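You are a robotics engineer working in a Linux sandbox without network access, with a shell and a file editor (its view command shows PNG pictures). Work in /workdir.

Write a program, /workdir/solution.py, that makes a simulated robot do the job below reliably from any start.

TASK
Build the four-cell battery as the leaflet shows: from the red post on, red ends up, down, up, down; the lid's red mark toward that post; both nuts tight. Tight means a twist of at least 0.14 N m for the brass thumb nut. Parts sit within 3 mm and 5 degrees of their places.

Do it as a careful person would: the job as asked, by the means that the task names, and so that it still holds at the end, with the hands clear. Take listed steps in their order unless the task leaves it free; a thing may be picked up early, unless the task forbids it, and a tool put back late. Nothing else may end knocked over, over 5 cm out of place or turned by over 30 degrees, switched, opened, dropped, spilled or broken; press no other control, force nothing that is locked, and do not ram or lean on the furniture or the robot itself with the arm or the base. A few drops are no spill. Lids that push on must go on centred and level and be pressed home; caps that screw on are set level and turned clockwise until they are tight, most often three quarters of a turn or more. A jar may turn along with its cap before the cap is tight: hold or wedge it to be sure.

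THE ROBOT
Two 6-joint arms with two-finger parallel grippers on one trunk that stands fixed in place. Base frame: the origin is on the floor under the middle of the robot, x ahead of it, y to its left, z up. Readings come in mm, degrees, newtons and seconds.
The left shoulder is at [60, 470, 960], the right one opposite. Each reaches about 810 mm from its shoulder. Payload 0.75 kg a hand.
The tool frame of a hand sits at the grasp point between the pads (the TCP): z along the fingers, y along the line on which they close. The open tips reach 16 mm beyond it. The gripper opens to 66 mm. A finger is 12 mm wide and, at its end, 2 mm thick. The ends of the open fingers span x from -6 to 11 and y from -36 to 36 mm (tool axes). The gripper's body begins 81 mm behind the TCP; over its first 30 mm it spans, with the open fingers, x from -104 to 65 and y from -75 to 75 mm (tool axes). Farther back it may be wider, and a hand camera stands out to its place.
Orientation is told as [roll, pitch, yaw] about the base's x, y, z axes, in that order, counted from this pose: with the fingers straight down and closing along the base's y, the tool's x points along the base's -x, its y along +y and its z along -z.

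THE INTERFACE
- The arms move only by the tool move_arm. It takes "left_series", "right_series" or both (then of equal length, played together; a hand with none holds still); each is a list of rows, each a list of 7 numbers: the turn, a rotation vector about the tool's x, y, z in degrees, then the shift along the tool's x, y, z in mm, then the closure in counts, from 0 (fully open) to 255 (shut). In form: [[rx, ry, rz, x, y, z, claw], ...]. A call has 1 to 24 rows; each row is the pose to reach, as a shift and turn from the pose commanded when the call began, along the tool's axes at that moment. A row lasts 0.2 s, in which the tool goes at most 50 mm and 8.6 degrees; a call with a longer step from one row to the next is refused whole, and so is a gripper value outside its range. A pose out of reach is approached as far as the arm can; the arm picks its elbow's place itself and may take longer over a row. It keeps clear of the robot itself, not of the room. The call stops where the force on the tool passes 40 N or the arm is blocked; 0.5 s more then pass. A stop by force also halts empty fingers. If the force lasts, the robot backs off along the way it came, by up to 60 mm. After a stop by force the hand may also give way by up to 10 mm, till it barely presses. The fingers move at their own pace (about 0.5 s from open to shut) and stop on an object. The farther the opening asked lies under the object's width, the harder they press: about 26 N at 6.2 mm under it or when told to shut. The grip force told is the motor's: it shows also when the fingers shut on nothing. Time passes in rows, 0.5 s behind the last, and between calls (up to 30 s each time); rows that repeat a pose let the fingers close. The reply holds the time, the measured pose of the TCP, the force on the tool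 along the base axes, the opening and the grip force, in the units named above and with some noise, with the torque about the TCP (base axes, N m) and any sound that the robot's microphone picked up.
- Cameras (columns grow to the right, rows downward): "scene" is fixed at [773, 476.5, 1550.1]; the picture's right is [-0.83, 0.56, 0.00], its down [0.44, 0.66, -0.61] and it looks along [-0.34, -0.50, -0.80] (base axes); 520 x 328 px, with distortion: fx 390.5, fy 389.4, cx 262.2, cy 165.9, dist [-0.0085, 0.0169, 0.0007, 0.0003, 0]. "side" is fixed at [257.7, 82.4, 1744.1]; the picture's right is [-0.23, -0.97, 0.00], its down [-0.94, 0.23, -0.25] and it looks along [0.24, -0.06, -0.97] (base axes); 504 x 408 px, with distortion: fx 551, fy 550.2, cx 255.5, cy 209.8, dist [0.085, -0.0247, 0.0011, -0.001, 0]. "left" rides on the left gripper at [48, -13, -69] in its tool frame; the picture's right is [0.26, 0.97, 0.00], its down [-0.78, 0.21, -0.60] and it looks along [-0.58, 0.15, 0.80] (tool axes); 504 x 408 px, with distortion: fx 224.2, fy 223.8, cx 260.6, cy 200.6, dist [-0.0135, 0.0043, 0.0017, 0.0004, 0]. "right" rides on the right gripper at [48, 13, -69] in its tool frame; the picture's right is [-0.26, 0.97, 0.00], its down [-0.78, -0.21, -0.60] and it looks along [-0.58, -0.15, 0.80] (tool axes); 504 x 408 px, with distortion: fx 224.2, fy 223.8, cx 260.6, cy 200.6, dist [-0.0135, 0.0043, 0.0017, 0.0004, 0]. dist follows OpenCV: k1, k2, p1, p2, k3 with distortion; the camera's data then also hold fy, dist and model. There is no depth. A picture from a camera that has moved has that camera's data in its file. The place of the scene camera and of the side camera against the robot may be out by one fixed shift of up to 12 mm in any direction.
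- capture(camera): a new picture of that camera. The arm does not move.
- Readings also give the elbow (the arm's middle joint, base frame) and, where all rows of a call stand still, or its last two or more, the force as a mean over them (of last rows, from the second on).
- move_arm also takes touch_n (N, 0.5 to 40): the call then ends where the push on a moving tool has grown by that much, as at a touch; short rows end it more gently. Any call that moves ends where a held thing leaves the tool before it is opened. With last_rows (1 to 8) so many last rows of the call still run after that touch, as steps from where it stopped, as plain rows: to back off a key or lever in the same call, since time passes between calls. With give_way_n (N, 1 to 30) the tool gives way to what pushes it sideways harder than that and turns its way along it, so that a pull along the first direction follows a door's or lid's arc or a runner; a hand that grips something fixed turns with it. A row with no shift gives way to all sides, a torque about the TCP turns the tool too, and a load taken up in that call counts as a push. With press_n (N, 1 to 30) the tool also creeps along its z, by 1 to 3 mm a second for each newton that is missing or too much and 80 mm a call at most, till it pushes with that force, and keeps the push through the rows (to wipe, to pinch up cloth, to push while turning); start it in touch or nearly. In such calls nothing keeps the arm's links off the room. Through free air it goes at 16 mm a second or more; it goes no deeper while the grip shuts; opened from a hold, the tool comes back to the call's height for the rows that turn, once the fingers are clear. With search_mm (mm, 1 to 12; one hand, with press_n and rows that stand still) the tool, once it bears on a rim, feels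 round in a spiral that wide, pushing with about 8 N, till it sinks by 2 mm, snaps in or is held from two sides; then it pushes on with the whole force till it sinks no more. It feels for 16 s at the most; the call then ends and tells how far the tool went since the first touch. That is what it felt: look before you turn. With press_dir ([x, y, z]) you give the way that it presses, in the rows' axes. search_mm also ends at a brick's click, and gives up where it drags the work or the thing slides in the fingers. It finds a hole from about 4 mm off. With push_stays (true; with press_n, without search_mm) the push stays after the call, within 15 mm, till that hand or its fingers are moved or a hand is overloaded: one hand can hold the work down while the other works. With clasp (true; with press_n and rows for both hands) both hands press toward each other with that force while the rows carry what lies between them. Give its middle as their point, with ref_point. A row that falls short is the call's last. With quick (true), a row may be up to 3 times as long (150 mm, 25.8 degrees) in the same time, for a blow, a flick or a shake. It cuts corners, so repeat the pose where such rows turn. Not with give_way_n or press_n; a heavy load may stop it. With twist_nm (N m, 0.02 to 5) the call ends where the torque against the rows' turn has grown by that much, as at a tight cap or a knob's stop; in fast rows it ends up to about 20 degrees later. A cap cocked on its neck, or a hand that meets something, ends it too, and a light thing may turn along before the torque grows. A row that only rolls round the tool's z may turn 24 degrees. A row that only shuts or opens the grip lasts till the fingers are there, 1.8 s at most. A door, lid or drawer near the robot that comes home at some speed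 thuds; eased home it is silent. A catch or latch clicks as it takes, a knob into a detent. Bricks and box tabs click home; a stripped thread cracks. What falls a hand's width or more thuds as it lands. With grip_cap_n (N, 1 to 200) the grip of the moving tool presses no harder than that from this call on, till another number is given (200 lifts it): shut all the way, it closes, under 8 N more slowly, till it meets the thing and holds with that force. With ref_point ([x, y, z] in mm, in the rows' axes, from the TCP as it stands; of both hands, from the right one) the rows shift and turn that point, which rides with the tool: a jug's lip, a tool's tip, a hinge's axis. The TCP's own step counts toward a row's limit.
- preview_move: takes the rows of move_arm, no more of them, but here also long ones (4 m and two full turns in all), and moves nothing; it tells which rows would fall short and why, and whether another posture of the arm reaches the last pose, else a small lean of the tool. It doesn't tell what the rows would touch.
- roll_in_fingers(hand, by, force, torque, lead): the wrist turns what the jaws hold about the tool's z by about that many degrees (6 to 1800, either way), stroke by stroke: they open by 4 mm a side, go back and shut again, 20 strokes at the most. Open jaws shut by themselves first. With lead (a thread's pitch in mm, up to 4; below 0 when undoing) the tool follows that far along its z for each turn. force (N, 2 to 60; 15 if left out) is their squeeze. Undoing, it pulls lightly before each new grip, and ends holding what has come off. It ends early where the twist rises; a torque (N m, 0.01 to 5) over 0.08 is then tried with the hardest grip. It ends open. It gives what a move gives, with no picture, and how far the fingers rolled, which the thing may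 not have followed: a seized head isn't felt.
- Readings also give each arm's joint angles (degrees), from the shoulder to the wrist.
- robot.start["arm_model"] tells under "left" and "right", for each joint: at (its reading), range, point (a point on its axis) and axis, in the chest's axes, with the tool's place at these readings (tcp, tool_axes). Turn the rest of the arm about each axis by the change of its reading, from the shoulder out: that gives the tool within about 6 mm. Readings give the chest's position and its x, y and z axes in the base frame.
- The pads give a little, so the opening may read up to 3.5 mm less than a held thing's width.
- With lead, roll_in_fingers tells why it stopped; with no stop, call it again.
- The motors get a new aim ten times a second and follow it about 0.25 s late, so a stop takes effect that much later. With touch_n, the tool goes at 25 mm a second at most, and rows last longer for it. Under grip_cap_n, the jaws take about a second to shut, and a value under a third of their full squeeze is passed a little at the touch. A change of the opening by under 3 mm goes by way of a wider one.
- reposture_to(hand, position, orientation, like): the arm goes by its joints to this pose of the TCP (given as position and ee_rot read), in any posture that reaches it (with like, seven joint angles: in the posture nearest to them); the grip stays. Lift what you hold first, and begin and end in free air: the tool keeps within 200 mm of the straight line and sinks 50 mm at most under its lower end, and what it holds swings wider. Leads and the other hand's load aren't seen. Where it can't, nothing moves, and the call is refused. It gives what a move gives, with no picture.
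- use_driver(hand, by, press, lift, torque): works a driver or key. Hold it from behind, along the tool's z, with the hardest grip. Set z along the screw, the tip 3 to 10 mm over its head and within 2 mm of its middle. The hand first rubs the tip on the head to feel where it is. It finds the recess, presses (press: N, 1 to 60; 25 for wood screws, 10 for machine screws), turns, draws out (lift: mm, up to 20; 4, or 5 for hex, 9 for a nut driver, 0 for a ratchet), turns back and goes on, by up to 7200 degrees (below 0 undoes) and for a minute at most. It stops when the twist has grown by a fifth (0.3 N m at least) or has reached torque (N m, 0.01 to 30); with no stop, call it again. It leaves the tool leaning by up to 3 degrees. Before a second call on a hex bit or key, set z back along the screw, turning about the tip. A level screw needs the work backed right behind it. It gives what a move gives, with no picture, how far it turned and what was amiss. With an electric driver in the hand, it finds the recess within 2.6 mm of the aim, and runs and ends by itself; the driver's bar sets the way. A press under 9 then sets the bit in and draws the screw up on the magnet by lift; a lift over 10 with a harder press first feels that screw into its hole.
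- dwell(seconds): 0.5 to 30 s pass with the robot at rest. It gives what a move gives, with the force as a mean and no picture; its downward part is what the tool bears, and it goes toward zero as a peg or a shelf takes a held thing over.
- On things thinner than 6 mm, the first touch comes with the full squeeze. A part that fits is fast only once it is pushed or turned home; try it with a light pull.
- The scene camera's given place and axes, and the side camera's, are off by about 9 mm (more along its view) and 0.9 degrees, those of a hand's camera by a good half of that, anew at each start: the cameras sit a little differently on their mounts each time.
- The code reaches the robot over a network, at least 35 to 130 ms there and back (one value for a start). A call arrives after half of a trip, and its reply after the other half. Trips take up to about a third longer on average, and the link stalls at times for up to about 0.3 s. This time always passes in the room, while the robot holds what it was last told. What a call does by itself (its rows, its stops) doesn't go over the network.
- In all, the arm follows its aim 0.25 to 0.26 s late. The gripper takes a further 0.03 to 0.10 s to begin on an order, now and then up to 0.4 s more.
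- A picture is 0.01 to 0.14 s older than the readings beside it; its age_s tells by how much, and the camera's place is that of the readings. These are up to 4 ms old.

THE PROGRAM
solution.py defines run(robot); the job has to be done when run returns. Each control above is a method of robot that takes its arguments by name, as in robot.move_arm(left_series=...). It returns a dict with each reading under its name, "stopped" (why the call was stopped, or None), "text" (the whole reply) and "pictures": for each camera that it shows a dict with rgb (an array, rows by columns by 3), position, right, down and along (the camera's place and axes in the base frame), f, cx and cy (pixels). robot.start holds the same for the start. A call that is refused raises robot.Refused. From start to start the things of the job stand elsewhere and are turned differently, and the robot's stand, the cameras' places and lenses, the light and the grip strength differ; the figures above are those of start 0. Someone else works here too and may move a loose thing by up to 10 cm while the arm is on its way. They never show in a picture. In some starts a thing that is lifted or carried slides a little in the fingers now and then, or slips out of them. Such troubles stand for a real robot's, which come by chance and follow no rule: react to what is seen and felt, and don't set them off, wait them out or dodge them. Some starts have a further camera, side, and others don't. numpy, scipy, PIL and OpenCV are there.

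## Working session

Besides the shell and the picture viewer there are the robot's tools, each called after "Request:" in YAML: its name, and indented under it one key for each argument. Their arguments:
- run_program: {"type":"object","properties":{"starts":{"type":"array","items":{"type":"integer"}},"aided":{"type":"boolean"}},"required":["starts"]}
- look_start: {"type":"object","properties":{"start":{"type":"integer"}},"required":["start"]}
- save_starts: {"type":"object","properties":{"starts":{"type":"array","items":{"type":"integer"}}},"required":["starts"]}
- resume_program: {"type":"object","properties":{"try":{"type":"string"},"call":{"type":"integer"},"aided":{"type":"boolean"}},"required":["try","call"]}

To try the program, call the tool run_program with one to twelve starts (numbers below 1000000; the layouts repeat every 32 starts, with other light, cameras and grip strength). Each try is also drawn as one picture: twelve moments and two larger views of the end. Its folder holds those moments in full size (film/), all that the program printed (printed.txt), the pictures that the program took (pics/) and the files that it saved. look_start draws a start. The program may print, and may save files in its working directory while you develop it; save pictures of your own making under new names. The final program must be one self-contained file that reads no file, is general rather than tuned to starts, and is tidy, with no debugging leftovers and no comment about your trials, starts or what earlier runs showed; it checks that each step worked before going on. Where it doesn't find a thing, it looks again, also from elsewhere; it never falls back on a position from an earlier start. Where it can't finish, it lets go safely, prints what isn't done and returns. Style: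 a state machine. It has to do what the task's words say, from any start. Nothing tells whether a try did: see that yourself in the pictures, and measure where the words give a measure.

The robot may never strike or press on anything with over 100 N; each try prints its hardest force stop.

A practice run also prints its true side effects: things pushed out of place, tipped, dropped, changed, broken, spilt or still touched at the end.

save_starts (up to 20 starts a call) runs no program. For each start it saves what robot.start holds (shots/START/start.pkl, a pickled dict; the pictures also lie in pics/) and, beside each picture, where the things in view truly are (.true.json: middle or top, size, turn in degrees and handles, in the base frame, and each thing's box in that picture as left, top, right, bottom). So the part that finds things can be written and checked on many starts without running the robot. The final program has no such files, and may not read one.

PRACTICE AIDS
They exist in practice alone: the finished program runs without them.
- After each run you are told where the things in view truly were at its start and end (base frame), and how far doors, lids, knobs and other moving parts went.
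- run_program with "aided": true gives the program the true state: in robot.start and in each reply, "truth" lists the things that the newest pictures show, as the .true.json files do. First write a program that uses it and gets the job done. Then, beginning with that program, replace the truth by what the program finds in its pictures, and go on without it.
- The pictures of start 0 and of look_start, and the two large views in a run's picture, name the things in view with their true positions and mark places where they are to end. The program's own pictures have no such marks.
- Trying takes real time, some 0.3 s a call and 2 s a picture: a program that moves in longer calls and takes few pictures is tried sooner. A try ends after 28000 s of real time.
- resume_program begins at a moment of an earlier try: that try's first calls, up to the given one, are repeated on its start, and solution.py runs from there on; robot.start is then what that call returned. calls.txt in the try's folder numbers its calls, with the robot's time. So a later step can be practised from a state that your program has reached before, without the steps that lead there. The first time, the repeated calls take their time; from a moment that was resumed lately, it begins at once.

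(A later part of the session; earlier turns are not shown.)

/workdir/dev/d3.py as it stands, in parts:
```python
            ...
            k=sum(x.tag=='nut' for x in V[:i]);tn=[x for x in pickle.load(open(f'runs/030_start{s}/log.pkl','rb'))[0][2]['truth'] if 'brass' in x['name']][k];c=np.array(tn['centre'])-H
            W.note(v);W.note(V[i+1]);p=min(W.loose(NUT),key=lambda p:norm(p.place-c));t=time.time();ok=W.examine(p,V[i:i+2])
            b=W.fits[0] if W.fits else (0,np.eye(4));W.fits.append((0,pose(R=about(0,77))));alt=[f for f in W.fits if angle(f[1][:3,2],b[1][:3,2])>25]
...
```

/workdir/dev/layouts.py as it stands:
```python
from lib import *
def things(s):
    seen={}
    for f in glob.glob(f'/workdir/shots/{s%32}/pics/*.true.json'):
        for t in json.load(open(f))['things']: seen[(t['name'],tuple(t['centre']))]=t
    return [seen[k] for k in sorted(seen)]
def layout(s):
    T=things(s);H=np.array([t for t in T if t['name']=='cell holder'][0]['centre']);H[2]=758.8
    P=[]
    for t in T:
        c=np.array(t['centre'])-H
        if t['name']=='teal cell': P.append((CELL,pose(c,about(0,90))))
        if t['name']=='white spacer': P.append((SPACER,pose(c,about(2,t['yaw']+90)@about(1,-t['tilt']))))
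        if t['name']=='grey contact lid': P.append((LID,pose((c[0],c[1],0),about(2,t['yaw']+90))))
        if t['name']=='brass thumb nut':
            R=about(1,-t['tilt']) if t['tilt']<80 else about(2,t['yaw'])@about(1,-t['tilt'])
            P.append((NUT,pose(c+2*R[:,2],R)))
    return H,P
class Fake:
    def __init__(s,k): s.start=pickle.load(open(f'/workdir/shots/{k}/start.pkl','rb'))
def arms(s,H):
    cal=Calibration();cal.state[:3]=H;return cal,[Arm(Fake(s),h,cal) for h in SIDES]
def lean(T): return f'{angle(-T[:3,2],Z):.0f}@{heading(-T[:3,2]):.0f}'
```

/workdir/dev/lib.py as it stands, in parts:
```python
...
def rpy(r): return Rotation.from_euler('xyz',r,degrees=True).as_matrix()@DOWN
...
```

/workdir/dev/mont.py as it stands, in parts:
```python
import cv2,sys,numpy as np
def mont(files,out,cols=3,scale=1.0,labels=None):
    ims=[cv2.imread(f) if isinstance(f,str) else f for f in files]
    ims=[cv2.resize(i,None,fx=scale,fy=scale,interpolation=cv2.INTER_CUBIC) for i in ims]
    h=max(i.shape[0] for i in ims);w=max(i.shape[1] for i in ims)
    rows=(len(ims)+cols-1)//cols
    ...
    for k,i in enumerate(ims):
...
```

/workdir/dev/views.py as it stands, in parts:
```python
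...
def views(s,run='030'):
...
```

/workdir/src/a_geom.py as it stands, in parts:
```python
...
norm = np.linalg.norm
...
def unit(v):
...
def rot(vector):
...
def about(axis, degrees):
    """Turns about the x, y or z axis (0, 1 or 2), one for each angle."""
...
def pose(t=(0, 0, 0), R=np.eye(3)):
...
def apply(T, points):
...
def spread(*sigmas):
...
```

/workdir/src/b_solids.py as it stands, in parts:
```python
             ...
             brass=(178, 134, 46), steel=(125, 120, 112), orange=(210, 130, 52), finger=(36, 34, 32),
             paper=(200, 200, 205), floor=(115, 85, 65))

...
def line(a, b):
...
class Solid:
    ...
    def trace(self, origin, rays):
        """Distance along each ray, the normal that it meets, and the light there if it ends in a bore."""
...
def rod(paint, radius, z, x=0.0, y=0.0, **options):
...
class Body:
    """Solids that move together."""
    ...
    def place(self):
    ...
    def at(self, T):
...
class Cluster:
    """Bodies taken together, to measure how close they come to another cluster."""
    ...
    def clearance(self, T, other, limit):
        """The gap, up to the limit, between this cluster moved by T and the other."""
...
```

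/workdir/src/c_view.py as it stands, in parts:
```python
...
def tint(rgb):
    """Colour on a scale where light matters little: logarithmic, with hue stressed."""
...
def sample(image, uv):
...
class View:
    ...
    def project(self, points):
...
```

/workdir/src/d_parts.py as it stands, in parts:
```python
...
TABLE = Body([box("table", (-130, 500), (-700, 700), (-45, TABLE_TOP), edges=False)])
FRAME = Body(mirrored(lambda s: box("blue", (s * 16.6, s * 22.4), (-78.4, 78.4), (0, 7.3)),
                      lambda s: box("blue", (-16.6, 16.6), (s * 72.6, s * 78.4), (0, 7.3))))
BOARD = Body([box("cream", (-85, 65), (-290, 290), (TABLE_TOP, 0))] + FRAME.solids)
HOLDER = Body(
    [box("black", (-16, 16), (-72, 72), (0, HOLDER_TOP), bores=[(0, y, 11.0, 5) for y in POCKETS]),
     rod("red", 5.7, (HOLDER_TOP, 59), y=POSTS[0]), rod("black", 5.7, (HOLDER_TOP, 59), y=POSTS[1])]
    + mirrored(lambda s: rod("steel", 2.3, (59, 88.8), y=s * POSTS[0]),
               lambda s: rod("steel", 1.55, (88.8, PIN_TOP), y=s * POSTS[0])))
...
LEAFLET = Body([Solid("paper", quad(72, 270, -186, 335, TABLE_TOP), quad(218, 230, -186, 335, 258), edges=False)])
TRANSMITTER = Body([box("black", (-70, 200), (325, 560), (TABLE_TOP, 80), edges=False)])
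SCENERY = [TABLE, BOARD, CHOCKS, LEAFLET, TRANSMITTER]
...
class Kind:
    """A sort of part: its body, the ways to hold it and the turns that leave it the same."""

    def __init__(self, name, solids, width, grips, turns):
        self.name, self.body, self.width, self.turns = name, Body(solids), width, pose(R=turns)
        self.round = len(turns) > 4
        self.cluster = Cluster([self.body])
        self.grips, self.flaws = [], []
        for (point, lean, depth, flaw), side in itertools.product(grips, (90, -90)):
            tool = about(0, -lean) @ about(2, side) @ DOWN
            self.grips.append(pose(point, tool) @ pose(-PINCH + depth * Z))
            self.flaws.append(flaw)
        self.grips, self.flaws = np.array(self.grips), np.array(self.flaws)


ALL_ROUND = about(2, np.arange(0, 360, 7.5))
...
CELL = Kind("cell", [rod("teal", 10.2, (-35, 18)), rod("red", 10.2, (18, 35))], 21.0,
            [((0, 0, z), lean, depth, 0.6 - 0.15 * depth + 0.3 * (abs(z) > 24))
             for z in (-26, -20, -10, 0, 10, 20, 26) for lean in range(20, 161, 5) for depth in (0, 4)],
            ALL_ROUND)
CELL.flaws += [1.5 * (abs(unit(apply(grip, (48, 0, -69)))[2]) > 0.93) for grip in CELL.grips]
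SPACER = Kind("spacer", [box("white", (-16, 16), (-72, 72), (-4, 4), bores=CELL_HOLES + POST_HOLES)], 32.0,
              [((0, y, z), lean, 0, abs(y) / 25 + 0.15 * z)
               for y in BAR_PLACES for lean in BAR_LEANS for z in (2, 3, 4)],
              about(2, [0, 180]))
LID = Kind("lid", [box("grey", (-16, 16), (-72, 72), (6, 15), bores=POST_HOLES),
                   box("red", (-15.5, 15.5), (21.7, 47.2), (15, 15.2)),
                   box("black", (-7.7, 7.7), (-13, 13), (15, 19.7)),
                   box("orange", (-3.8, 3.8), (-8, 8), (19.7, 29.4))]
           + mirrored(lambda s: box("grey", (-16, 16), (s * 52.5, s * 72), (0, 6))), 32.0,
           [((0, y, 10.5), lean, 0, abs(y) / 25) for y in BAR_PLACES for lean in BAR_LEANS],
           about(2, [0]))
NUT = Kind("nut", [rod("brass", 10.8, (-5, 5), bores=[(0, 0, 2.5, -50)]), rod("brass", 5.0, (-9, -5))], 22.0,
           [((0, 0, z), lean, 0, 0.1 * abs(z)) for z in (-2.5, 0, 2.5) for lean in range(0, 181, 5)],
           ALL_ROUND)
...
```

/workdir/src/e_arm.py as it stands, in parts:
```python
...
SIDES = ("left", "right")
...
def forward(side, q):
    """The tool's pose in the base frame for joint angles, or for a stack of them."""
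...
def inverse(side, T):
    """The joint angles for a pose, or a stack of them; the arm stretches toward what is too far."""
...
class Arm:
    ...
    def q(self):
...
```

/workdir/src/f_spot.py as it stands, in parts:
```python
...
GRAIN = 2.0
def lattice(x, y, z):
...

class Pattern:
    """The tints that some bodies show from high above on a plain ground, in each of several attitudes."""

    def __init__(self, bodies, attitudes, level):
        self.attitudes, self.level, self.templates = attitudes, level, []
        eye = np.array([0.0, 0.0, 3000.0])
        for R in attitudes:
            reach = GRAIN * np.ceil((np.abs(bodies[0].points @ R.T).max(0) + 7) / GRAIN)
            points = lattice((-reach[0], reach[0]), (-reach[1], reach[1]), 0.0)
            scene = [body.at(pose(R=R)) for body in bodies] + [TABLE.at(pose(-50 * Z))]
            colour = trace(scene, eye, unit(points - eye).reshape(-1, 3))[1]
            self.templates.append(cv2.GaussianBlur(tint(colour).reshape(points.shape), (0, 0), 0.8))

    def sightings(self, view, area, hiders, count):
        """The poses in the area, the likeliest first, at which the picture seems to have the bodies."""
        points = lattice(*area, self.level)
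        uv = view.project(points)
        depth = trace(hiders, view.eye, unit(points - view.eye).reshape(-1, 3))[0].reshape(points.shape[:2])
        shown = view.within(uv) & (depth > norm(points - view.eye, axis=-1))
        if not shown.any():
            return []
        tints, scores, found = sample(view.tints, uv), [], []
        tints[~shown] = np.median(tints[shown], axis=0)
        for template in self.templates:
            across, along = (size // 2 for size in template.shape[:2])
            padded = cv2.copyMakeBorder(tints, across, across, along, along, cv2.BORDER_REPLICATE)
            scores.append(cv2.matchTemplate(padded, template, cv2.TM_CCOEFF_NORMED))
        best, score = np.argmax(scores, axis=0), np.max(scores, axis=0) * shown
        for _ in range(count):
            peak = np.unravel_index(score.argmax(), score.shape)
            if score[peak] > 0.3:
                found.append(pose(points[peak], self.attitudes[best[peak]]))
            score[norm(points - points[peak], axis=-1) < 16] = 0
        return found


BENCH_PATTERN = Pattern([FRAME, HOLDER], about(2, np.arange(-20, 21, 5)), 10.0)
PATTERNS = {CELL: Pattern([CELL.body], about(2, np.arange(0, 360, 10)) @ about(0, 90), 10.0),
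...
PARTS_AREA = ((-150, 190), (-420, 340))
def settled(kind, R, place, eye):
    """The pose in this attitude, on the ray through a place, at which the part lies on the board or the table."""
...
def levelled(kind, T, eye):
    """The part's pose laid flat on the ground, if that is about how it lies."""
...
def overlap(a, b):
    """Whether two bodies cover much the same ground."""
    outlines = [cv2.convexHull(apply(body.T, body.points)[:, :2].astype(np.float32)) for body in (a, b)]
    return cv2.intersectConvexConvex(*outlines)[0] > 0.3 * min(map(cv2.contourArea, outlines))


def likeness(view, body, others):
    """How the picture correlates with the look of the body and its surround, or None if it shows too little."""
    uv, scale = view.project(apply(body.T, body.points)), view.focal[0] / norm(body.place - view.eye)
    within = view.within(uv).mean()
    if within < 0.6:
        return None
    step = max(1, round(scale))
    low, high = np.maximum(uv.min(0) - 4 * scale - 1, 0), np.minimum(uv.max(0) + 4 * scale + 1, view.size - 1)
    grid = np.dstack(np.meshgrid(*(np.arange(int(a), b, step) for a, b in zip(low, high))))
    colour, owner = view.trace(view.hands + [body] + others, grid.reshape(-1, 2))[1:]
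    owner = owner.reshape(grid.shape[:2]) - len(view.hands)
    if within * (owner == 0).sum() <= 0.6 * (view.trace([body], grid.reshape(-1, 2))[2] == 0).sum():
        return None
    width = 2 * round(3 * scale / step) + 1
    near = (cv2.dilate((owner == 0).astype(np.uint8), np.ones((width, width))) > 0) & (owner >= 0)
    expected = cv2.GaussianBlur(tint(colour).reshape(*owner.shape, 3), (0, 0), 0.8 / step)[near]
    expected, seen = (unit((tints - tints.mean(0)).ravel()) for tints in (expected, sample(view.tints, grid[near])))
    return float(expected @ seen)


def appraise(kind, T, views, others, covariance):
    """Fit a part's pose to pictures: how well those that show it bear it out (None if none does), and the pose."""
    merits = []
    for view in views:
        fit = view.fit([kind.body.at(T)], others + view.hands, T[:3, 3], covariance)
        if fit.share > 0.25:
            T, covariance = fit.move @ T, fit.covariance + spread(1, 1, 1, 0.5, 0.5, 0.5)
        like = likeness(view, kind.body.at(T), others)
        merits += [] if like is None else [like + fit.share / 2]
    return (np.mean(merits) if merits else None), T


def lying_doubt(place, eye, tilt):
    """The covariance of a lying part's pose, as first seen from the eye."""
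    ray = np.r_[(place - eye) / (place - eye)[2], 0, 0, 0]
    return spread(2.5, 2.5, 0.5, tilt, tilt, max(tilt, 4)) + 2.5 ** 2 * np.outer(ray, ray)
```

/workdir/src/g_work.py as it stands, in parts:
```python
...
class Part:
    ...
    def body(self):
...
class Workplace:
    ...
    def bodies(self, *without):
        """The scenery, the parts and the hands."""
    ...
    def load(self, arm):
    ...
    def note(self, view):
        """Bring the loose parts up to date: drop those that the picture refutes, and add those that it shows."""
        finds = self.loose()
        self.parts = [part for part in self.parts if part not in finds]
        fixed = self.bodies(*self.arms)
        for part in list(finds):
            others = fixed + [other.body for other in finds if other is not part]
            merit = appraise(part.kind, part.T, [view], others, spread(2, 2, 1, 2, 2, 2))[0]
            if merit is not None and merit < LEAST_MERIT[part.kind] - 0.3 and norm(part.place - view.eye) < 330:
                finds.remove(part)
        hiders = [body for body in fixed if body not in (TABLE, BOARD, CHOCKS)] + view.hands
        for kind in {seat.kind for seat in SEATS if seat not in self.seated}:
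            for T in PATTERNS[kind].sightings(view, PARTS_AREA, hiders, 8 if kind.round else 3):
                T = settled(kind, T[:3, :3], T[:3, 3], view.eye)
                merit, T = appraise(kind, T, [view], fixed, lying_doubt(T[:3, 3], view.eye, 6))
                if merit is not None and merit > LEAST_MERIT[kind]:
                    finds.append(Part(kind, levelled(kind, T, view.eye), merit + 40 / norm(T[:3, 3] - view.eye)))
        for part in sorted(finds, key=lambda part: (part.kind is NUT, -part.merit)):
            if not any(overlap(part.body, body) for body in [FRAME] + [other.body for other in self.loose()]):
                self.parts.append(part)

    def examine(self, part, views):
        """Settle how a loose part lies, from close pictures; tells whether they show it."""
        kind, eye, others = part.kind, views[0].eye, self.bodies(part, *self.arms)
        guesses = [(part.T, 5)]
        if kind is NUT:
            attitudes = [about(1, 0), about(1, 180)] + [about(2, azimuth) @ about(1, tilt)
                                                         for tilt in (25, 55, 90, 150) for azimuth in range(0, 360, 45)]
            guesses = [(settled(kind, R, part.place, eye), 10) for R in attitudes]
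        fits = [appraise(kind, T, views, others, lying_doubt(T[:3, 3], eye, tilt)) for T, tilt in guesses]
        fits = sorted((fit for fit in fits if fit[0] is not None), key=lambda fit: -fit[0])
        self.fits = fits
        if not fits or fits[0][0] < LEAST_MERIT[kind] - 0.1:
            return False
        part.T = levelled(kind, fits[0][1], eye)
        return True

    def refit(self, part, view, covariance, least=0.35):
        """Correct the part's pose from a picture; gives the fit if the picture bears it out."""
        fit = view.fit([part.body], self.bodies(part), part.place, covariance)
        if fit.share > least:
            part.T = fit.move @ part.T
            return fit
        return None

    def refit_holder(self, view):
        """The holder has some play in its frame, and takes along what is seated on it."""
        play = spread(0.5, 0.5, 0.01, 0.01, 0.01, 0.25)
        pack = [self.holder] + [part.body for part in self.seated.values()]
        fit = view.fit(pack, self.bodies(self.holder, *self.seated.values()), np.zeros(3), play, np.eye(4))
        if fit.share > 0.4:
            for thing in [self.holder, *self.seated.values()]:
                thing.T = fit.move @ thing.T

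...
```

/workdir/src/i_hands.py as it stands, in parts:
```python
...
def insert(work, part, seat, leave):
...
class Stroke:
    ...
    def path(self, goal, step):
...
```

```bash
cd /workdir; python3 - <<'E'
def sub(f,a,b,n=1):
    s=open(f).read();assert s.count(a)>=1,(f,a);open(f,'w').write(s.replace(a,b) if n==0 else s.replace(a,b,n))
def between(f,a,b,new):
    s=open(f).read();i=s.index(a);j=s.index(b,i) if b else len(s);open(f,'w').write(s[:i]+new+s[j:])
sub('src/b_solids.py','paper=(200, 200, 205), floor=(115, 85, 65))','paper=(200, 200, 205), floor=(115, 85, 65), gleam=(255, 245, 175))')
sub('src/d_parts.py','''    """A sort of part: its body, the ways to hold it and the turns that leave it the same."""

    def __init__(self, name, solids, width, grips, turns):
        self.name, self.body, self.width, self.turns = name, Body(solids), width, pose(R=turns)
        self.round = len(turns) > 4
''','''    """A sort of part: its body, the ways to hold it, the turns that leave it the same and the tilts it lies at."""

    def __init__(self, name, solids, width, grips, turns, tilts):
        self.name, self.body, self.width, self.turns = name, Body(solids), width, pose(R=turns)
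        self.round, self.tilts, self.looks = len(turns) > 4, tilts, [self.body]
''')
sub('src/d_parts.py','''            ALL_ROUND)
CELL.flaws''','''            ALL_ROUND, [90])
CELL.flaws''')
sub('src/d_parts.py','about(2, [0, 180]))','about(2, [0, 180]), [0])')
sub('src/d_parts.py','about(2, [0]))','about(2, [0]), [0])')
sub('src/d_parts.py','''           ALL_ROUND)

''','''           ALL_ROUND, [0, 90, 180])
NUT.looks.append(Body(NUT.body.solids + [rod("gleam", 10.4, (-5.05, 5.05), bores=[(0, 0, 2.5, -50)], edges=False)]))

''')
between('src/f_spot.py','class Pattern:','    def sightings','''class Pattern:
    """The tints that a thing shows from high above on a plain ground, in each of its looks and attitudes."""

    def __init__(self, looks, attitudes, level):
        self.attitudes, self.level, self.templates = [], level, []
        eye = np.array([0.0, 0.0, 3000.0])
        for look, R in itertools.product(looks, attitudes):
            reach = GRAIN * np.ceil((np.abs(look.points @ R.T).max(0) + 7) / GRAIN)
            points = lattice((-reach[0], reach[0]), (-reach[1], reach[1]), 0.0)
            colour = trace([look.at(pose(R=R)), TABLE.at(pose(-50 * Z))], eye, unit(points - eye).reshape(-1, 3))[1]
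            self.templates.append(cv2.GaussianBlur(tint(colour).reshape(points.shape), (0, 0), 0.8))
            self.attitudes.append(R)

''')
sub('src/f_spot.py','seems to have the bodies','seems to have the thing')
between('src/f_spot.py','BENCH_PATTERN =','PARTS_AREA','''BENCH_PATTERN = Pattern([Body(FRAME.solids + HOLDER.solids)], about(2, np.arange(-20, 21, 5)), 10.0)
PATTERNS = {CELL: Pattern(CELL.looks, about(2, np.arange(0, 360, 10)) @ about(0, 90), 10.0),
            LID: Pattern(LID.looks, about(2, np.arange(0, 360, 5)), 12.0),
            SPACER: Pattern(SPACER.looks, about(2, np.arange(0, 180, 5)), 5.0),
            NUT: Pattern(NUT.looks, [np.eye(3), *about(2, np.arange(0, 360, 30)) @ about(0, 90)], 4.0)}
LEAST_MERIT = {CELL: 1.27, LID: 1.15, SPACER: 1.12, NUT: 0.9}
''')
between('src/f_spot.py','def appraise(','def lying_doubt','''def fitted(kind, T, view, others, covariance):
    """The best fit of a part to a picture in any of its looks, and that look."""
    fits = [(view.fit([look.at(T)], others, T[:3, 3], covariance), look) for look in kind.looks]
    return max(fits, key=lambda pair: pair[0].share)


def appraise(kind, T, views, others, covariance):
    """Fit a part's pose to pictures: how well those that show it bear it out (None if none does), and the pose."""
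    merits = []
    for view in views:
        fit, look = fitted(kind, T, view, others + view.hands, covariance)
        if fit.share > 0.25:
            T, covariance = fit.move @ T, fit.covariance + spread(2.5, 2.5, 2, 0.5, 0.5, 0.5)
        like = likeness(view, look.at(T), others)
        merits += [] if like is None else [like + 0.7 * fit.share]
    return (np.mean(merits) if merits else None), T


def nut_guesses(place, eye, others):
    """Poses in which a nut may lie here, each with the doubt about its tilt and a handicap."""
    props = Cluster([body for body in others if body not in (TABLE, BOARD)] + [FRAME])
    at_edge = abs((BOARD.planes[0, 2:] @ (*place, 1)).max()) < 18
    tilts = [(0, 1, 0.0), (180, 1, 0.0), (90, 9, 0.03)]
    if at_edge or NUT.cluster.clearance(pose(place), props, 5) < 5:
        tilts += [(22, 9, 0.05), (50, 9, 0.05), (155, 9, 0.12)]
    return [(settled(NUT, about(2, azimuth) @ about(1, tilt), place, eye), doubt, handicap)
            for tilt, doubt, handicap in tilts for azimuth in range(0, 360, 45 if tilt % 180 else 360)]


''')
between('src/g_work.py','    def examine(','    def refit_holder','''    def examine(self, part, views):
        """Settle how a loose part lies, from close pictures; tells whether they show it."""
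        kind, others, best = part.kind, self.bodies(part, *self.arms), (LEAST_MERIT[part.kind] - 0.15, None)
        guesses = [(part.T, 5, 0.0)]
        if kind is NUT and part.place[2] < 20:
            guesses = nut_guesses(part.place, views[0].eye, others)
        for T, tilt, handicap in guesses:
            merit, T = appraise(kind, T, views, others, lying_doubt(T[:3, 3], views[0].eye, tilt))
            if merit is not None and merit - handicap > best[0]:
                best = (merit - handicap, levelled(kind, T, views[-1].eye))
        if best[1] is not None:
            part.T = best[1]
        return best[1] is not None

    def refit(self, part, view, covariance, least=0.35):
        """Correct the part's pose from a picture; gives the fit if the picture bears it out."""
        fit = fitted(part.kind, part.T, view, self.bodies(part), covariance)[0]
        if fit.share > least:
            part.T = fit.move @ part.T
            return fit
        return None

''')
sub('src/g_work.py','8 if kind.round else 3','8 if kind.round else 5')
E
sed -i 's/b=W.fits\[0\] if.*$/pass/; s/print(.    nut.,ok.*$/print("    nut",ok,"true tilt",tn["tilt"],"got",f"{angle(p.T[:3,2],Z):.0f}@{heading(p.T[:3,2]):.0f}","err",(apply(p.T,[0,0,-2])-c).round(1),f"{time.time()-t:.1f}s",show())/; s/p=min(W.loose(NUT),key=lambda p:norm(p.place-c))/p=min(W.loose(NUT)+[Part(NUT,pose((0,0,300)))],key=lambda p:norm(p.place-c))/' dev/d3.py
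(python3 dev/d3.py 0 3 8 11 12 16 > /tmp/o1 2>&1 &  python3 dev/d3.py 18 20 21 22 28 31 > /tmp/o2 2>&1; wait); cat /tmp/o1 /tmp/o2 | cut -c1-200
```

```text
0 c3 c0 c1 c2 s3 l8 n0 n2 FALSE nut [-131.  -35.    2.] 1.06 FALSE nut [-130.  187.    2.] 1.06 || c3 c0 c0 c1 s3 l8 n1 n6 FALSE nut [-131.  -35.    2.] 1.06 FALSE nut [-130.  187.    2.] 1.06 21s
    nut True true tilt 16 got 12@-176 err [-0.7  1.5  1.5] 6.6s c3 c0 c0 c1 s3 l8 n1 n2 FALSE nut [-131.  -35.    2.] 1.06 FALSE nut [-130.  187.    2.] 1.06
    nut True true tilt 0 got 0@-66 err [-0.  -0.  -0.2] 5.7s c3 c0 c0 c1 s3 l8 n0 n2 FALSE nut [-130.  187.    2.] 1.06
3 c3 c2 c1 s4 c2 l3 n3 FALSE nut [-132.  -16.    2.] 1.15 n6 FALSE nut [-134.  121.    2.] 1.08 || c1 c1 c0 c2 l2 s4 n2 n2 FALSE nut [-132.  -16.    2.] 1.15 20s
    nut False true tilt 0 got 90@149 err [ 2.1 -2.7  3.6] 0.7s c1 c1 c0 c2 l2 s4 n2 n2 FALSE nut [-132.  -16.    2.] 1.15
    nut True true tilt 17 got 12@-160 err [-1.  -4.1  2.4] 7.4s c1 c1 c0 c2 s3 n5 n2 FALSE nut [-132.  -16.    2.] 1.15 MISS lid [  25. -185.    0.]
8 c1 c1 s4 c2 l4 c1 n12 MISS nut [ -95. -257.    2.] || c0 c1 c1 s4 c2 l1 MISS nut [-97. 223.   0.] MISS nut [ -95. -257.    2.] 18s
    nut True true tilt 0 got 0@1 err [ 0.2  0.7 -0.2] 5.9s c0 c1 c1 s4 c2 l1 n1 MISS nut [ -95. -257.    2.]
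    nut True true tilt 59 got 90@0 err [-7.7 -6.2  0.6] 4.2s c0 c1 c1 s4 c2 l1 n1 n7
11 c1 c1 c0 l0 c1 s5 n0 FALSE nut [-129.   -2.    2.] 1.09 FALSE nut [-129.  -18.    2.] 1.08 FALSE nut [-130.  -34.    2.] 1.05 MISS nut [  73. -247.    1.] || c1 c1 c1 c0 l0 s5 n1 FALSE nut [-129.  
    nut True true tilt 0 got 0@3 err [-0.3 -0.1 -0.2] 5.1s c1 c1 c1 c0 l0 n0 FALSE nut [-129.   -2.    2.] 1.09 FALSE nut [-129.  -18.    2.] 1.08 FALSE nut [-130.  -34.    2.] 1.05 MISS nut [  73. -2
    nut True true tilt 18 got 19@3 err [-1.6 -0.9 -0.3] 3.5s c1 c1 c1 c0 l0 n1 n0 FALSE nut [-129.   -2.    2.] 1.09 FALSE nut [-129.  -18.    2.] 1.08 FALSE nut [-130.  -34.    2.] 1.05 MISS spacer [
12 c2 c1 c1 c1 s8 l2 n2 n1 FALSE nut [-130.  -20.    2.] 1.08 FALSE nut [-128.   29.    2.] 1.07 FALSE nut [-130.   -4.    2.] 1.03 FALSE nut [-130.  201.    2.] 1.00 || c1 c1 l2 c1 c1 s8 n2 n2 FALSE 
    nut True true tilt 0 got 5@3 err [-5.4 -4.2  1.7] 5.6s c1 c1 c1 c1 s8 n2 n7 FALSE nut [-130.  -20.    2.] 1.08 FALSE nut [-128.   29.    2.] 1.07 FALSE nut [-130.   -4.    2.] 1.03 MISS lid [  25.
    nut True true tilt 0 got 0@-53 err [-8.7 -2.4 -0.2] 4.2s c1 c1 c1 c1 s8 n9 n7 FALSE nut [-130.  -20.    2.] 1.08 FALSE nut [-128.   29.    2.] 1.07 FALSE nut [-130.   -4.    2.] 1.03 MISS lid [  2
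16 c1 c1 c0 s3 c1 l3 n8 FALSE nut [-121.   -2.    0.] 1.35 n1 FALSE nut [-128.   59.    2.] 1.10 || c1 l1 c0 c1 s2 c1 n0 n8 FALSE nut [-121.   -2.    0.] 1.35 FALSE nut [-128.   59.    2.] 1.10 18s
    nut True true tilt 180 got 180@177 err [-1.1  0.4 -0.2] 1.5s c1 l1 c0 c1 s2 c1 n1 n3 FALSE nut [54. -7.  9.] 1.43
    nut True true tilt 0 got 153@-8 err [-3.3  1.   4.1] 3.7s c1 l1 c0 c1 s2 c1 n2 n3
18 c6 c6 c5 c6 l11/3d n5 n7 FALSE nut [-130.   -7.    2.] 1.08 FALSE nut [-130.   10.    2.] 1.06 MISS spacer [ -75. -186.    4.] || c0 c1 c1 c0 s1 l11/3d n5 n7 FALSE nut [-126.  307.    2.] 1.22 FALS
    nut True true tilt 53 got 0@73 err [ 34.5 -63.2   5.8] 6.2s c0 c1 c1 c1 s1 l11/3d n1 FALSE nut [-126.  307.    2.] 1.22 FALSE nut [-130.   -7.    2.] 1.08 FALSE nut [-130.   10.    2.] 1.06 MISS n
    nut True true tilt 0 got 3@31 err [-1.7 -2.   1.7] 4.4s c0 c1 c1 c2 s1 l11/3d n3 FALSE nut [-126.  307.    2.] 1.22 FALSE nut [-130.   -7.    2.] 1.08 MISS nut [-95. 120.   2.]
20 c3 c0 c0 l3 s7 c1 n6 n2 FALSE nut [-129.   -4.    2.] 1.09 FALSE nut [-129.  -31.    2.] 1.09 FALSE nut [-129.  158.    2.] 1.05 || c3 c0 c0 l1 s1 c1 n6 n1 FALSE nut [-125.  255.    2.] 1.17 FALSE 
    nut True true tilt 180 got 180@-126 err [-1.1 -1.  -0.2] 1.8s c3 c0 c0 l1 s1 c1 n1 n1 FALSE nut [-125.  255.    2.] 1.17 FALSE nut [-129.   -4.    2.] 1.09 FALSE nut [-129.  -31.    2.] 1.09
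    nut True true tilt 21 got 19@178 err [-0.8 -0.   0.4] 7.5s c3 c0 c0 l1 s1 c1 n1 n1 FALSE nut [-125.  255.    2.] 1.17
21 c0 c0 c0 s1 c0 n1 n3 FALSE nut [-131.  212.    2.] 1.03 FALSE nut [-129.  -33.    2.] 1.03 FALSE nut [-129.  -16.    2.] 1.03 MISS lid [ -89. -257.    0.] || c0 c0 c0 s1 c0 n1 n3 FALSE nut [ -46. -
    nut True true tilt 0 got 0@-29 err [ 0.1 -7.8 -0.2] 1.3s c0 c0 c0 s1 c0 FALSE lid [ -85. -277.   -9.] 1.44 n8 n1 FALSE nut [-131.  212.    2.] 1.03 FALSE nut [-129.  -33.    2.] 1.03 FALSE nut [-1
    nut True true tilt 0 got 0@-56 err [-4.  -2.4 -0.2] 4.1s c0 c0 c0 s1 c0 n5 n8 FALSE nut [-131.  212.    2.] 1.03 FALSE nut [-129.  -33.    2.] 1.03 FALSE nut [-129.  -16.    2.] 1.03 MISS lid [ -8
22 c1 c1 c1 s3 c1 l2 n1 n4 FALSE nut [-130.  156.    2.] 1.26 FALSE nut [-129.  -79.    2.] 1.08 || c0 c0 c0 l1 c1 s3 n1 n4 FALSE nut [16. 95. 11.] 1.16 FALSE nut [-129.  -79.    2.] 1.08 20s
    nut True true tilt 90 got 90@-174 err [-0.1  0.6  0.6] 5.7s c1 c0 c6/4d l1 c1 s3 n3 n1 FALSE nut [-129.  -79.    2.] 1.08
    nut True true tilt 0 got 0@19 err [-0.2 -0.7 -0.2] 5.0s c1 c0 c6/4d l1 c1 s3 n1 n3 FALSE nut [-129.  -79.    2.] 1.08
28 c2 c1 c0 s3 l3 c2 n9 FALSE nut [-129.   37.    2.] 1.11 n2 FALSE nut [-130.  -26.    2.] 1.07 FALSE nut [-129.  184.    2.] 1.07 FALSE nut [-129.  -10.    2.] 1.05 || c1 l1 c0 c1 s3 c2 FALSE nut [-
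    nut True true tilt 90 got 90@-179 err [0.6 0.  0.6] 5.3s c1 l1 c2 c0 s3 c2 FALSE cell [ 27. 248.   7.] 1.49 n2 FALSE nut [-128.  122.    2.] 1.35 FALSE nut [-130.  -26.    2.] 1.07 FALSE nut [-129
    nut True true tilt 0 got 0@-142 err [-0.3  0.3 -0.2] 1.7s c1 l1 c2 c0 s0 c2 FALSE cell [ 27. 248.   7.] 1.49 n0 n2 FALSE nut [-128.  122.    2.] 1.35 FALSE nut [-130.  -26.    2.] 1.07 FALSE nut [
31 c1 c1 s2 c1 c1 l1 n2 n6 FALSE nut [-130.   61.    2.] 1.09 FALSE nut [-130.  -63.    2.] 1.07 FALSE nut [-130.   45.    2.] 1.05 || c1 c1 c0 c1 l1 s2 n2 n6 FALSE nut [-129.  341.    2.] 1.16 FALSE 
    nut True true tilt 40 got 37@-147 err [-0.8  0.5 -0.9] 4.3s c1 c1 c0 c1 l1 s2 n1 n6 FALSE nut [-127.  -26.    2.] 1.13 FALSE nut [-130.   61.    2.] 1.09 FALSE nut [-130.  -63.    2.] 1.07 FALSE n
    nut True true tilt 180 got 180@-131 err [-1.1 -0.2 -0.2] 1.0s c1 c1 c0 c1 l1 s2 n1 n1 FALSE nut [-127.  -26.    2.] 1.13 FALSE nut [-130.  -63.    2.] 1.07
```

```bash
cd /workdir; cat > dev/ed.py <<'E'
def sub(f,a,b,n=1):
    f='/workdir/src/'+f if '/' not in f else f
    s=open(f).read();assert s.count(a)>=1,(f,a);open(f,'w').write(s.replace(a,b) if n==0 else s.replace(a,b,n))
def between(f,a,b,new):
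    f='/workdir/src/'+f if '/' not in f else f
    s=open(f).read();i=s.index(a);j=s.index(b,i) if b else len(s);open(f,'w').write(s[:i]+new+s[j:])
E
python3 - <<'E'
import sys;sys.path.insert(0,'dev');from ed import *
between('f_spot.py','def likeness(','def fitted','''def likeness(view, body, others):
    """How the picture correlates with what the body adds to the scene, or None if it shows too little of it."""
    uv, scale = view.project(apply(body.T, body.points)), view.focal[0] / norm(body.place - view.eye)
    within = view.within(uv).mean()
    if within < 0.6:
        return None
    step = max(1, round(scale))
    low, high = np.maximum(uv.min(0) - 4 * scale - 1, 0), np.minimum(uv.max(0) + 4 * scale + 1, view.size - 1)
    grid = np.dstack(np.meshgrid(*(np.arange(int(a), b, step) for a, b in zip(low, high))))
    (depth, colour, _), (behind, ground, owner) = (
        [a.reshape(*grid.shape[:2], -1) for a in view.trace(bodies, grid.reshape(-1, 2))]
        for bodies in ([body], view.hands + others))
    shown = depth < behind + 3
    if within * shown.sum() <= 0.6 * np.isfinite(depth).sum():
        return None
    width = 2 * round(3 * scale / step) + 1
    near = cv2.dilate(shown.astype(np.uint8), np.ones((width, width))) > 0
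    near &= (shown | ~np.isin(owner, range(len(view.hands))))[..., 0]
    bare, drawn = (cv2.GaussianBlur(tint(a), (0, 0), 0.8 / step)[near] for a in (ground, np.where(shown, colour, ground)))
    bare, drawn, seen = ((a - a.mean(0)).ravel() for a in (bare, drawn, sample(view.tints, grid[near])))
    drawn, seen = (a - bare * (a @ bare) / (bare @ bare + 0.002 * len(bare)) for a in (drawn, seen))
    return float(unit(drawn) @ unit(seen) * np.clip((drawn @ seen) / (drawn @ drawn + 1e-9) / 0.55, 0, 1))


''')
sub('f_spot.py','[0] > 0.3 * min(','[0] > 0.15 * min(')
E
cat > dev/d8.py <<'E'
from views import *
rows=[]
for s in map(int,sys.argv[2:]):
  H,P=layout(s)
  for i,v in enumerate(views(s)):
    O=SCENERY+[HOLDER]
    for kind in PATTERNS:
        for T in PATTERNS[kind].sightings(v,PARTS_AREA,[HOLDER,LEAFLET,TRANSMITTER]+v.hands,8 if kind.round else 5):
            T=settled(kind,T[:3,:3],T[:3,3],v.eye);f,look=fitted(kind,T,v,O+v.hands,lying_doubt(T[:3,3],v.eye,6));T=f.move@T
            l=likeness(v,look.at(T),O)
            if l is not None: rows.append((s,i,kind.name,l,f.share,min(norm((A[:3,3]-T[:3,3])[:2]) for k,A in P if k is kind),norm(T[:3,3]-v.eye),any(overlap(kind.body.at(T),k.body.at(A)) for k,A in P if k is not kind and k is not NUT or k is CELL is kind and norm(A[:3,3]-T[:3,3])>15) or overlap(kind.body.at(T),FRAME),T,look is kind.body))
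pickle.dump(rows,open(f'/tmp/rows{sys.argv[1]}.pkl','wb'))
E
cat > dev/d9.py <<'E'
import pickle,numpy as np,cv2
R=sum((pickle.load(open(f'/tmp/rows{k}.pkl','rb')) for k in 'ab'),[])
im=np.full((400,1600,3),255,np.uint8)
for k,n in enumerate(('cell','spacer','lid','nut')):
    cv2.rectangle(im,(400*k,0),(400*k+399,399),(0,0,0));cv2.putText(im,n+' x=like y=share',(400*k+5,15),0,.5,(0,0,0))
    for g in np.arange(.1,1,.1): cv2.line(im,(400*k,int(399-399*g)),(400*k+399,int(399-399*g)),(220,220,220));cv2.line(im,(400*k+int(g*399),0),(400*k+int(g*399),399),(220,220,220))
    for r in R:
        if r[2]==n: cv2.circle(im,(400*k+int(max(r[3],0)*399),int(399-399*r[4])),2 if r[6]>330 else 4,(0,160,0) if r[5]<10 else (0,160,255) if r[5]<35 else (255,150,150) if r[7] else (0,0,255),1)
cv2.imwrite('/workdir/pics/a.png',im)
for r in R:
    if r[5]>35 and not r[7] and r[3]+.7*r[4]>dict(cell=1.15,spacer=1.05,lid=1.05,nut=.8)[r[2]]: print(r[:3],f'{r[3]:.2f} {r[4]:.2f} d{r[6]:.0f}',r[8][:3,3].round(),r[9])
E
export OMP_NUM_THREADS=1; (python3 dev/d8.py a 0 3 8 11 12 16 &  python3 dev/d8.py b 18 20 21 22 28 31; wait); python3 dev/d9.py | head -40
```

```text
(21, 5, 'nut') 0.46 0.67 d248 [ -46. -109.   11.] True
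```

View /workdir/pics/a.png

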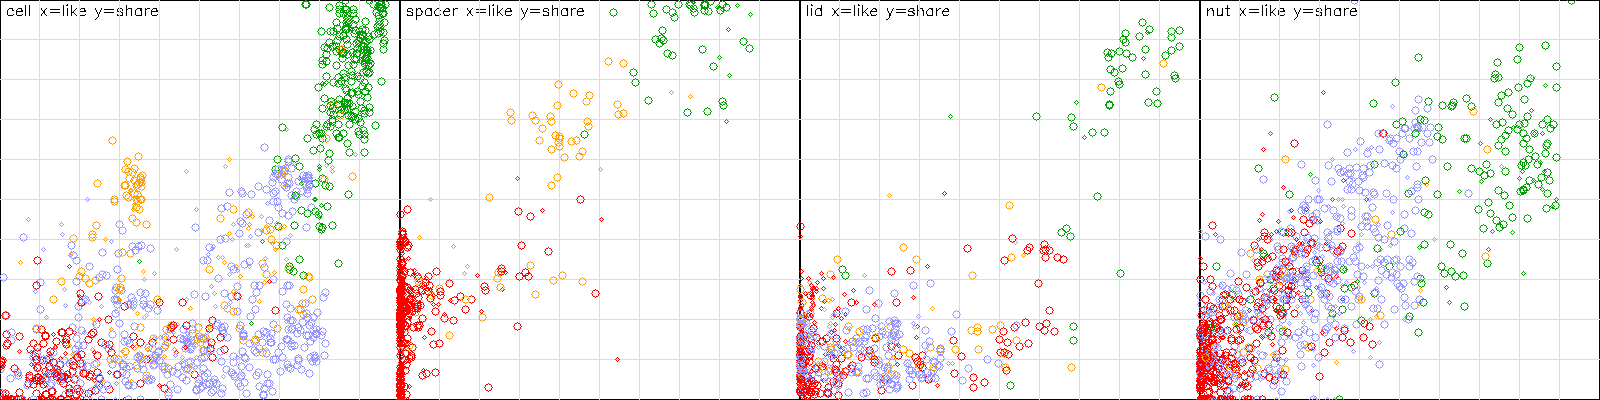

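```bash
cd /workdir; for s in 1 6 19; do grep -h "SEATED" runs/027_start$s/out.txt | cut -c1-150; done; grep -A3 "cell 3" runs/027_start19/out.txt | cut -c1-900; cat dev/dump.py; tail -3 runs/027_start1/calls.txt | cut -c1-300
```

```text
 f64:0.86/82 0.7mm0.9d f65:0.90/57 0.3mm0.8d  SEATED [0.3 -0.3 -0.2 -0.2 0.7 0.0] holder [0.0 -0.0 -0.1]
 f100:0.00/0 0.0mm0.0d f101:0.69/49 0.7mm0.7d  SEATED [-0.4 -0.3 -0.0 -0.2 -0.6 -0.0] holder [-0.2 0.1 -0.1]
 f154:0.93/53 0.4mm1.3d f155:0.73/48 0.8mm0.8d  SEATED [0.1 0.4 -0.4 -0.3 0.6 0.0] holder [-0.6 0.5 -0.1]
 f208:0.90/36 1.3mm0.7d f209:0.61/51 1.8mm1.2d  SEATED [-0.3 0.2 -0.6 -0.6 0.0 -0.0] holder [-0.6 0.5 -0.1]
 f239:0.71/157 0.6mm0.4d  SEATED [0.2 -0.1 0.5 -0.2 -0.3 -0.2] holder [-0.3 1.1 0.0]
 f269:0.74/215 0.3mm0.5d  SEATED [-0.5 -0.0 0.1 0.0 0.5 -0.1] holder [-0.0 1.0 0.1]
 f295:0.70/42 1.2mm0.7d f296:0.49/25 0.6mm0.1d  SEATED [0.4 0.2 4.4 -0.3 0.8 0.0] holder [-0.6 0.3 0.1]
 f56:0.94/46 0.4mm0.9d f57:0.76/66 1.1mm0.8d  SEATED [-0.3 0.7 -0.4 1.7 0.0 0.0] holder [0.4 0.1 0.1]
 f87:0.00/0 0.0mm0.0d f88:0.83/57 1.4mm0.8d  SEATED [-0.8 -0.4 -0.1 0.0 -0.8 0.0] holder [-0.0 0.4 0.1]
 f118:0.91/40 0.8mm1.6d f119:0.65/50 1.3mm1.2d  SEATED [-0.3 -0.6 -0.2 -0.9 0.4 -0.0] holder [-0.3 0.4 -0.0]
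 f182:1.00/37 1.2mm1.7d f183:0.69/42 1.9mm1.4d  SEATED [-0.1 0.6 -0.4 0.3 -0.1 0.0] holder [-0.4 0.3 0.0]
 f221:0.84/214 1.0mm0.3d f222:0.86/206 0.4mm0.5d  SEATED [-0.0 0.1 0.5 -0.1 -0.2 -0.0] holder [-0.4 0.9 0.0]
 f260:0.63/202 0.7mm0.4d f261:0.61/202 0.7mm0.3d  SEATED [-0.3 -0.4 0.3 0.1 0.2 0.2] holder [-0.9 0.7 0.0]
 f291:0.67/41 0.2mm0.4d f292:0.51/32 0.1mm0.3d  SEATED [-0.1 -0.1 4.7 -0.4 0.6 -0.0] holder [-1.0 0.5 0.0]
 f69:0.82/76 0.6mm0.9d f70:0.85/52 0.2mm0.6d  SEATED [-0.3 -0.2 -0.0 0.2 0.7 0.0] holder [-0.3 -0.3 0.2]
 f104:0.00/0 0.0mm0.0d f105:0.72/50 0.8mm1.0d  SEATED [-0.5 0.1 -0.4 -0.6 -0.8 -0.0] holder [-0.5 -0.0 0.2]
 f191:0.88/45 1.0mm2.1d f192:0.58/45 0.8mm0.4d  SEATED [-0.6 -0.3 0.2 -1.7 0.8 -0.0] holder [0.1 0.3 0.1]
 f243:0.91/39 0.9mm1.1d f244:0.72/49 1.3mm0.9d  SEATED [-0.3 0.6 -0.4 0.2 -0.3 -0.0] holder [0.4 -0.1 0.0]
 f282:0.81/191 0.8mm0.7d f283:0.81/210 0.8mm1.1d  SEATED [-0.0 0.0 0.1 -0.2 -0.5 -0.0] holder [0.1 0.4 0.1]
 f319:0.69/159 1.1mm0.5d f320:0.73/210 0.9mm0.2d  SEATED [0.5 0.1 0.4 0.2 0.1 -0.1] holder [-0.2 -0.1 0.1]
 f348:0.63/37 0.2mm0.9d f349:0.66/35 0.2mm0.3d  SEATED [0.7 0.5 4.6 -0.1 0.9 0.0] holder [-1.2 -1.1 0.1]
== cell 3 left 20@-90 call 110
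 f112:0.74/95 1.6mm0.6d f114:0.73/96 0.3mm0.1d f118:0.77/107 0.9mm1.4d HANDOVER f120:0.58/80 0.2mm0.7d f124:0.86/83 0.8mm1.1d f126:0.81/82 0.2mm0.2d f134:0.79/70 0.5mm0.2d HANDOVER f136:0.68/58 0.6mm0.8d f139:0.84/63 1.1mm1.5d f142:0.67/68 0.1mm0.1d f150:0.57/68 1.0mm0.3d f155:0.63/78 1.9mm0.8d f156:0.58/29 0.1mm0.0d f161:0.61/58 1.0mm1.9d f162:0.58/38 0.9mm0.9d
  LOWER [0.5 0.3 17.8 0.1 -0.2 -0.1] 30@100 left  11.8 [0.4 -0.2 12.3]  6.3 [1.7 -1.8 16.4]  RUB [1.3 -0.2 17.4]  11.4 [2.7 -1.5 19.6]  RUB [1.1 0.7 14.5]  8.5 [1.1 -1.8 12.7]  6.7 [0.6 -2.6 11.1]  5.1 [0.6 -3.4 10.7]  RUB [-0.7 -1.9 9.8]  3.8 [-0.3 -3.0 7.0]  1.0 [0.4 -3.4 10.7]  RUB [-1.0 -2.0 9.3]  3.3 [1.6 -3.1 12.3]  RUB [-0.4 -0.9 10.5]  4.5 [0.1 -1.2 3.2]  0.8 [0.4 -1.6 6.0]  0.0 [0.6 -2.0 8.3]  RUB [-0.9 -1.2 3.7]  -1.2 [0.7 -1.8 4.6]  -1.4 [1.3 -1.9 1.2]
 f191:0.88/45 1.0mm2.1d f192:0.58/45 0.8mm0.4d  SEATED [-0.6 -0.3 0.2 -1.7 0.8 -0.0] holder [0.1 0.3 0.1]
from lib import *
L=pickle.load(open(sorted(glob.glob(f'runs/{sys.argv[1]}*'))[0]+'/log.pkl','rb'))
for n in range(int(sys.argv[2]),min(len(L),int(sys.argv[3]))):
    name,kw,r=L[n]
    if name!='move_arm': print(n,name,kw);continue
    h='left' if 'left_series' in kw else 'right';rows=np.array(kw[h+'_series'])
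    print(n,h[0],len(rows),'t',r['time'],'last',rows[-1].round(1).tolist(),'P',r[h+'_position'],'F',r[h+'_force'],'op',r[h+'_opening'],r[h+'_gripper_force'],r['stopped'] or '')
386 878.3 s move_arm
387 880.3 s move_arm
388 880.4 s capture
```

```bash
cd /workdir; cat > dev/j1.py <<'E'
from lib import *
L=pickle.load(open(sorted(glob.glob(f'runs/{sys.argv[1]}*'))[0]+'/log.pkl','rb'))
def Q(r,h): return inverse(h,pose(r[h+'_position'],rpy(r[h+'_ee_rot'])))
cmd={h:forward(h,Q(L[0][2],h)) for h in SIDES};last={h:Q(L[0][2],h) for h in SIDES};la=dict(last)
for n,(name,kw,r) in enumerate(L[:int(sys.argv[3])]):
    if name!='move_arm': continue
    h='left' if 'left_series' in kw else 'right';row=kw[h+'_series'][-1];cmd[h]=cmd[h]@pose(row[3:6],rot(row[:3]));q=Q(r,h);a=inverse(h,cmd[h])
    if n>=int(sys.argv[2]): print(n,h[0],len(kw[h+'_series']),'q',q[1:3].round(1),'dq',(q-last[h])[[0,1,2,4]],'daim',(a-la[h])[[0,1,2,4]],'aim-q',(a-q)[[0,1,2,4]],'z',r[h+'_position'][2])
    last[h]=q;la[h]=a
E
python3 dev/j1.py 027_start19 156 186
```

```text
157 l 24 q [62.1 33.2] dq [ 2.21 12.2  -7.46 -3.95] daim [ 2.39 12.62 -7.26 -3.95] aim-q [ 0.15 -0.53  0.91 -0.82] z 845.7
158 l 2 q [62.3 32.1] dq [ 0.05  0.21 -1.07  0.55] daim [ 0.   -0.96 -0.    0.  ] aim-q [ 0.1  -1.69  1.98 -1.37] z 850.0
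159 l 4 q [62.3 33.6] dq [ 0.08  0.01  1.52 -0.84] daim [ 0.02 -0.23  0.57 -0.03] aim-q [ 0.04 -1.93  1.04 -0.56] z 841.2
160 l 6 q [61.7 33.3] dq [-0.02 -0.59 -0.36  0.44] daim [-0.22 -0.34 -0.17  0.29] aim-q [-0.15 -1.68  1.23 -0.7 ] z 849.7
163 l 4 q [61.9 33. ] dq [-0.28  0.2  -0.28  0.06] daim [-0.33  0.47 -0.49 -0.12] aim-q [-0.2  -1.41  1.02 -0.88] z 847.9
164 l 5 q [62.6 32.6] dq [-0.05  0.69 -0.36 -0.17] daim [ 0.02  1.34  0.53 -0.69] aim-q [-0.14 -0.76  1.91 -1.39] z 842.4
165 l 5 q [62.5 32.2] dq [-0.05 -0.1  -0.48  0.05] daim [ 0.25 -1.93  0.51 -0.73] aim-q [ 0.16 -2.59  2.89 -2.17] z 846.6
166 l 17 q [62.2 32.4] dq [ 0.03 -0.27  0.24  0.27] daim [-0.27 -0.27 -0.7   1.18] aim-q [-0.14 -2.59  1.96 -1.25] z 847.6
167 l 5 q [62.1 32.4] dq [ 0.02 -0.11 -0.03 -0.37] daim [ 0.27  0.01  0.22 -0.5 ] aim-q [ 0.12 -2.47  2.22 -1.38] z 849.8
168 l 17 q [62.6 32.1] dq [ 0.    0.5  -0.28  0.62] daim [ 0.    2.09 -0.95  1.15] aim-q [ 0.12 -0.88  1.54 -0.84] z 844.7
169 l 5 q [62. 34.] dq [ 0.03 -0.6   1.87 -1.93] daim [-0.   -1.94  1.23 -1.54] aim-q [ 0.08 -2.23  0.9  -0.46] z 842.8
170 l 5 q [62.2 33.8] dq [-0.04  0.24 -0.16 -0.06] daim [ 0.    2.3   0.16 -0.24] aim-q [ 0.12 -0.17  1.22 -0.64] z 841.2
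171 l 5 q [62.4 33.5] dq [-0.07  0.2  -0.32  0.04] daim [ 0.    0.08  0.14 -0.2 ] aim-q [ 0.19 -0.29  1.67 -0.89] z 840.8
172 l 17 q [62.4 33.5] dq [-0.19 -0.08  0.06  0.41] daim [-0.01 -0.05 -0.64  0.76] aim-q [ 0.37 -0.26  0.97 -0.54] z 840.0
173 l 5 q [62.7 33.6] dq [ 0.11  0.31  0.09 -0.51] daim [ 0.01  0.12  0.75 -0.93] aim-q [ 0.27 -0.44  1.63 -0.96] z 837.1
174 l 5 q [62.8 32.6] dq [ 0.02  0.18 -1.06  0.82] daim [ 0.   -1.77  0.22 -0.36] aim-q [ 0.25 -2.39  2.91 -2.14] z 840.8
175 l 17 q [62.6 33.2] dq [-0.1  -0.29  0.66 -0.06] daim [-0.27 -0.52 -0.54  1.12] aim-q [ 0.08 -2.62  1.71 -0.96] z 839.5
176 l 5 q [62.6 32.7] dq [ 0.05  0.04 -0.49 -0.19] daim [ 0.27  0.11  0.35 -0.82] aim-q [ 0.29 -2.56  2.55 -1.59] z 842.5
177 l 17 q [62.4 33.2] dq [ 0.02 -0.17  0.47  0.37] daim [ 0.    2.   -0.93  1.21] aim-q [ 0.28 -0.39  1.15 -0.74] z 840.7
178 l 5 q [63.  33.6] dq [ 0.13  0.55  0.41 -0.89] daim [-0.    0.15  0.83 -1.06] aim-q [ 0.14 -0.8   1.56 -0.91] z 833.3
179 l 3 q [62.8 33.6] dq [ 0.03 -0.2  -0.08  0.1 ] daim [ 0.   -2.    0.3  -0.47] aim-q [ 0.11 -2.59  1.94 -1.49] z 836.1
180 l 5 q [62.8 33.1] dq [ 0.03  0.01 -0.43  0.38] daim [ 0.    0.05  0.06 -0.1 ] aim-q [ 0.09 -2.56  2.42 -1.96] z 838.4
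181 l 17 q [63.  33.4] dq [-0.23  0.21  0.23 -0.08] daim [-0.    2.06 -0.8   1.14] aim-q [ 0.32 -0.71  1.39 -0.75] z 833.9
182 l 5 q [62.7 33.9] dq [ 0.14 -0.26  0.56 -0.8 ] daim [ 0.   -1.99  0.89 -1.29] aim-q [ 0.18 -2.43  1.72 -1.24] z 834.7
183 l 5 q [63.1 33.9] dq [ 0.1   0.39 -0.06 -0.29] daim [-0.    2.22  0.02 -0.03] aim-q [ 0.08 -0.6   1.8  -0.97] z 831.3
184 l 2 q [63.4 33.9] dq [-0.01  0.26  0.08  0.14] daim [-0.  0. -0.  0.] aim-q [ 0.09 -0.86  1.72 -1.11] z 827.3
185 l 4 q [63.4 32.5] dq [ 0.04  0.06 -1.4   0.02] daim [-0.01 -0.76 -1.48  0.34] aim-q [ 0.03 -1.68  1.64 -0.79] z 835.9
```

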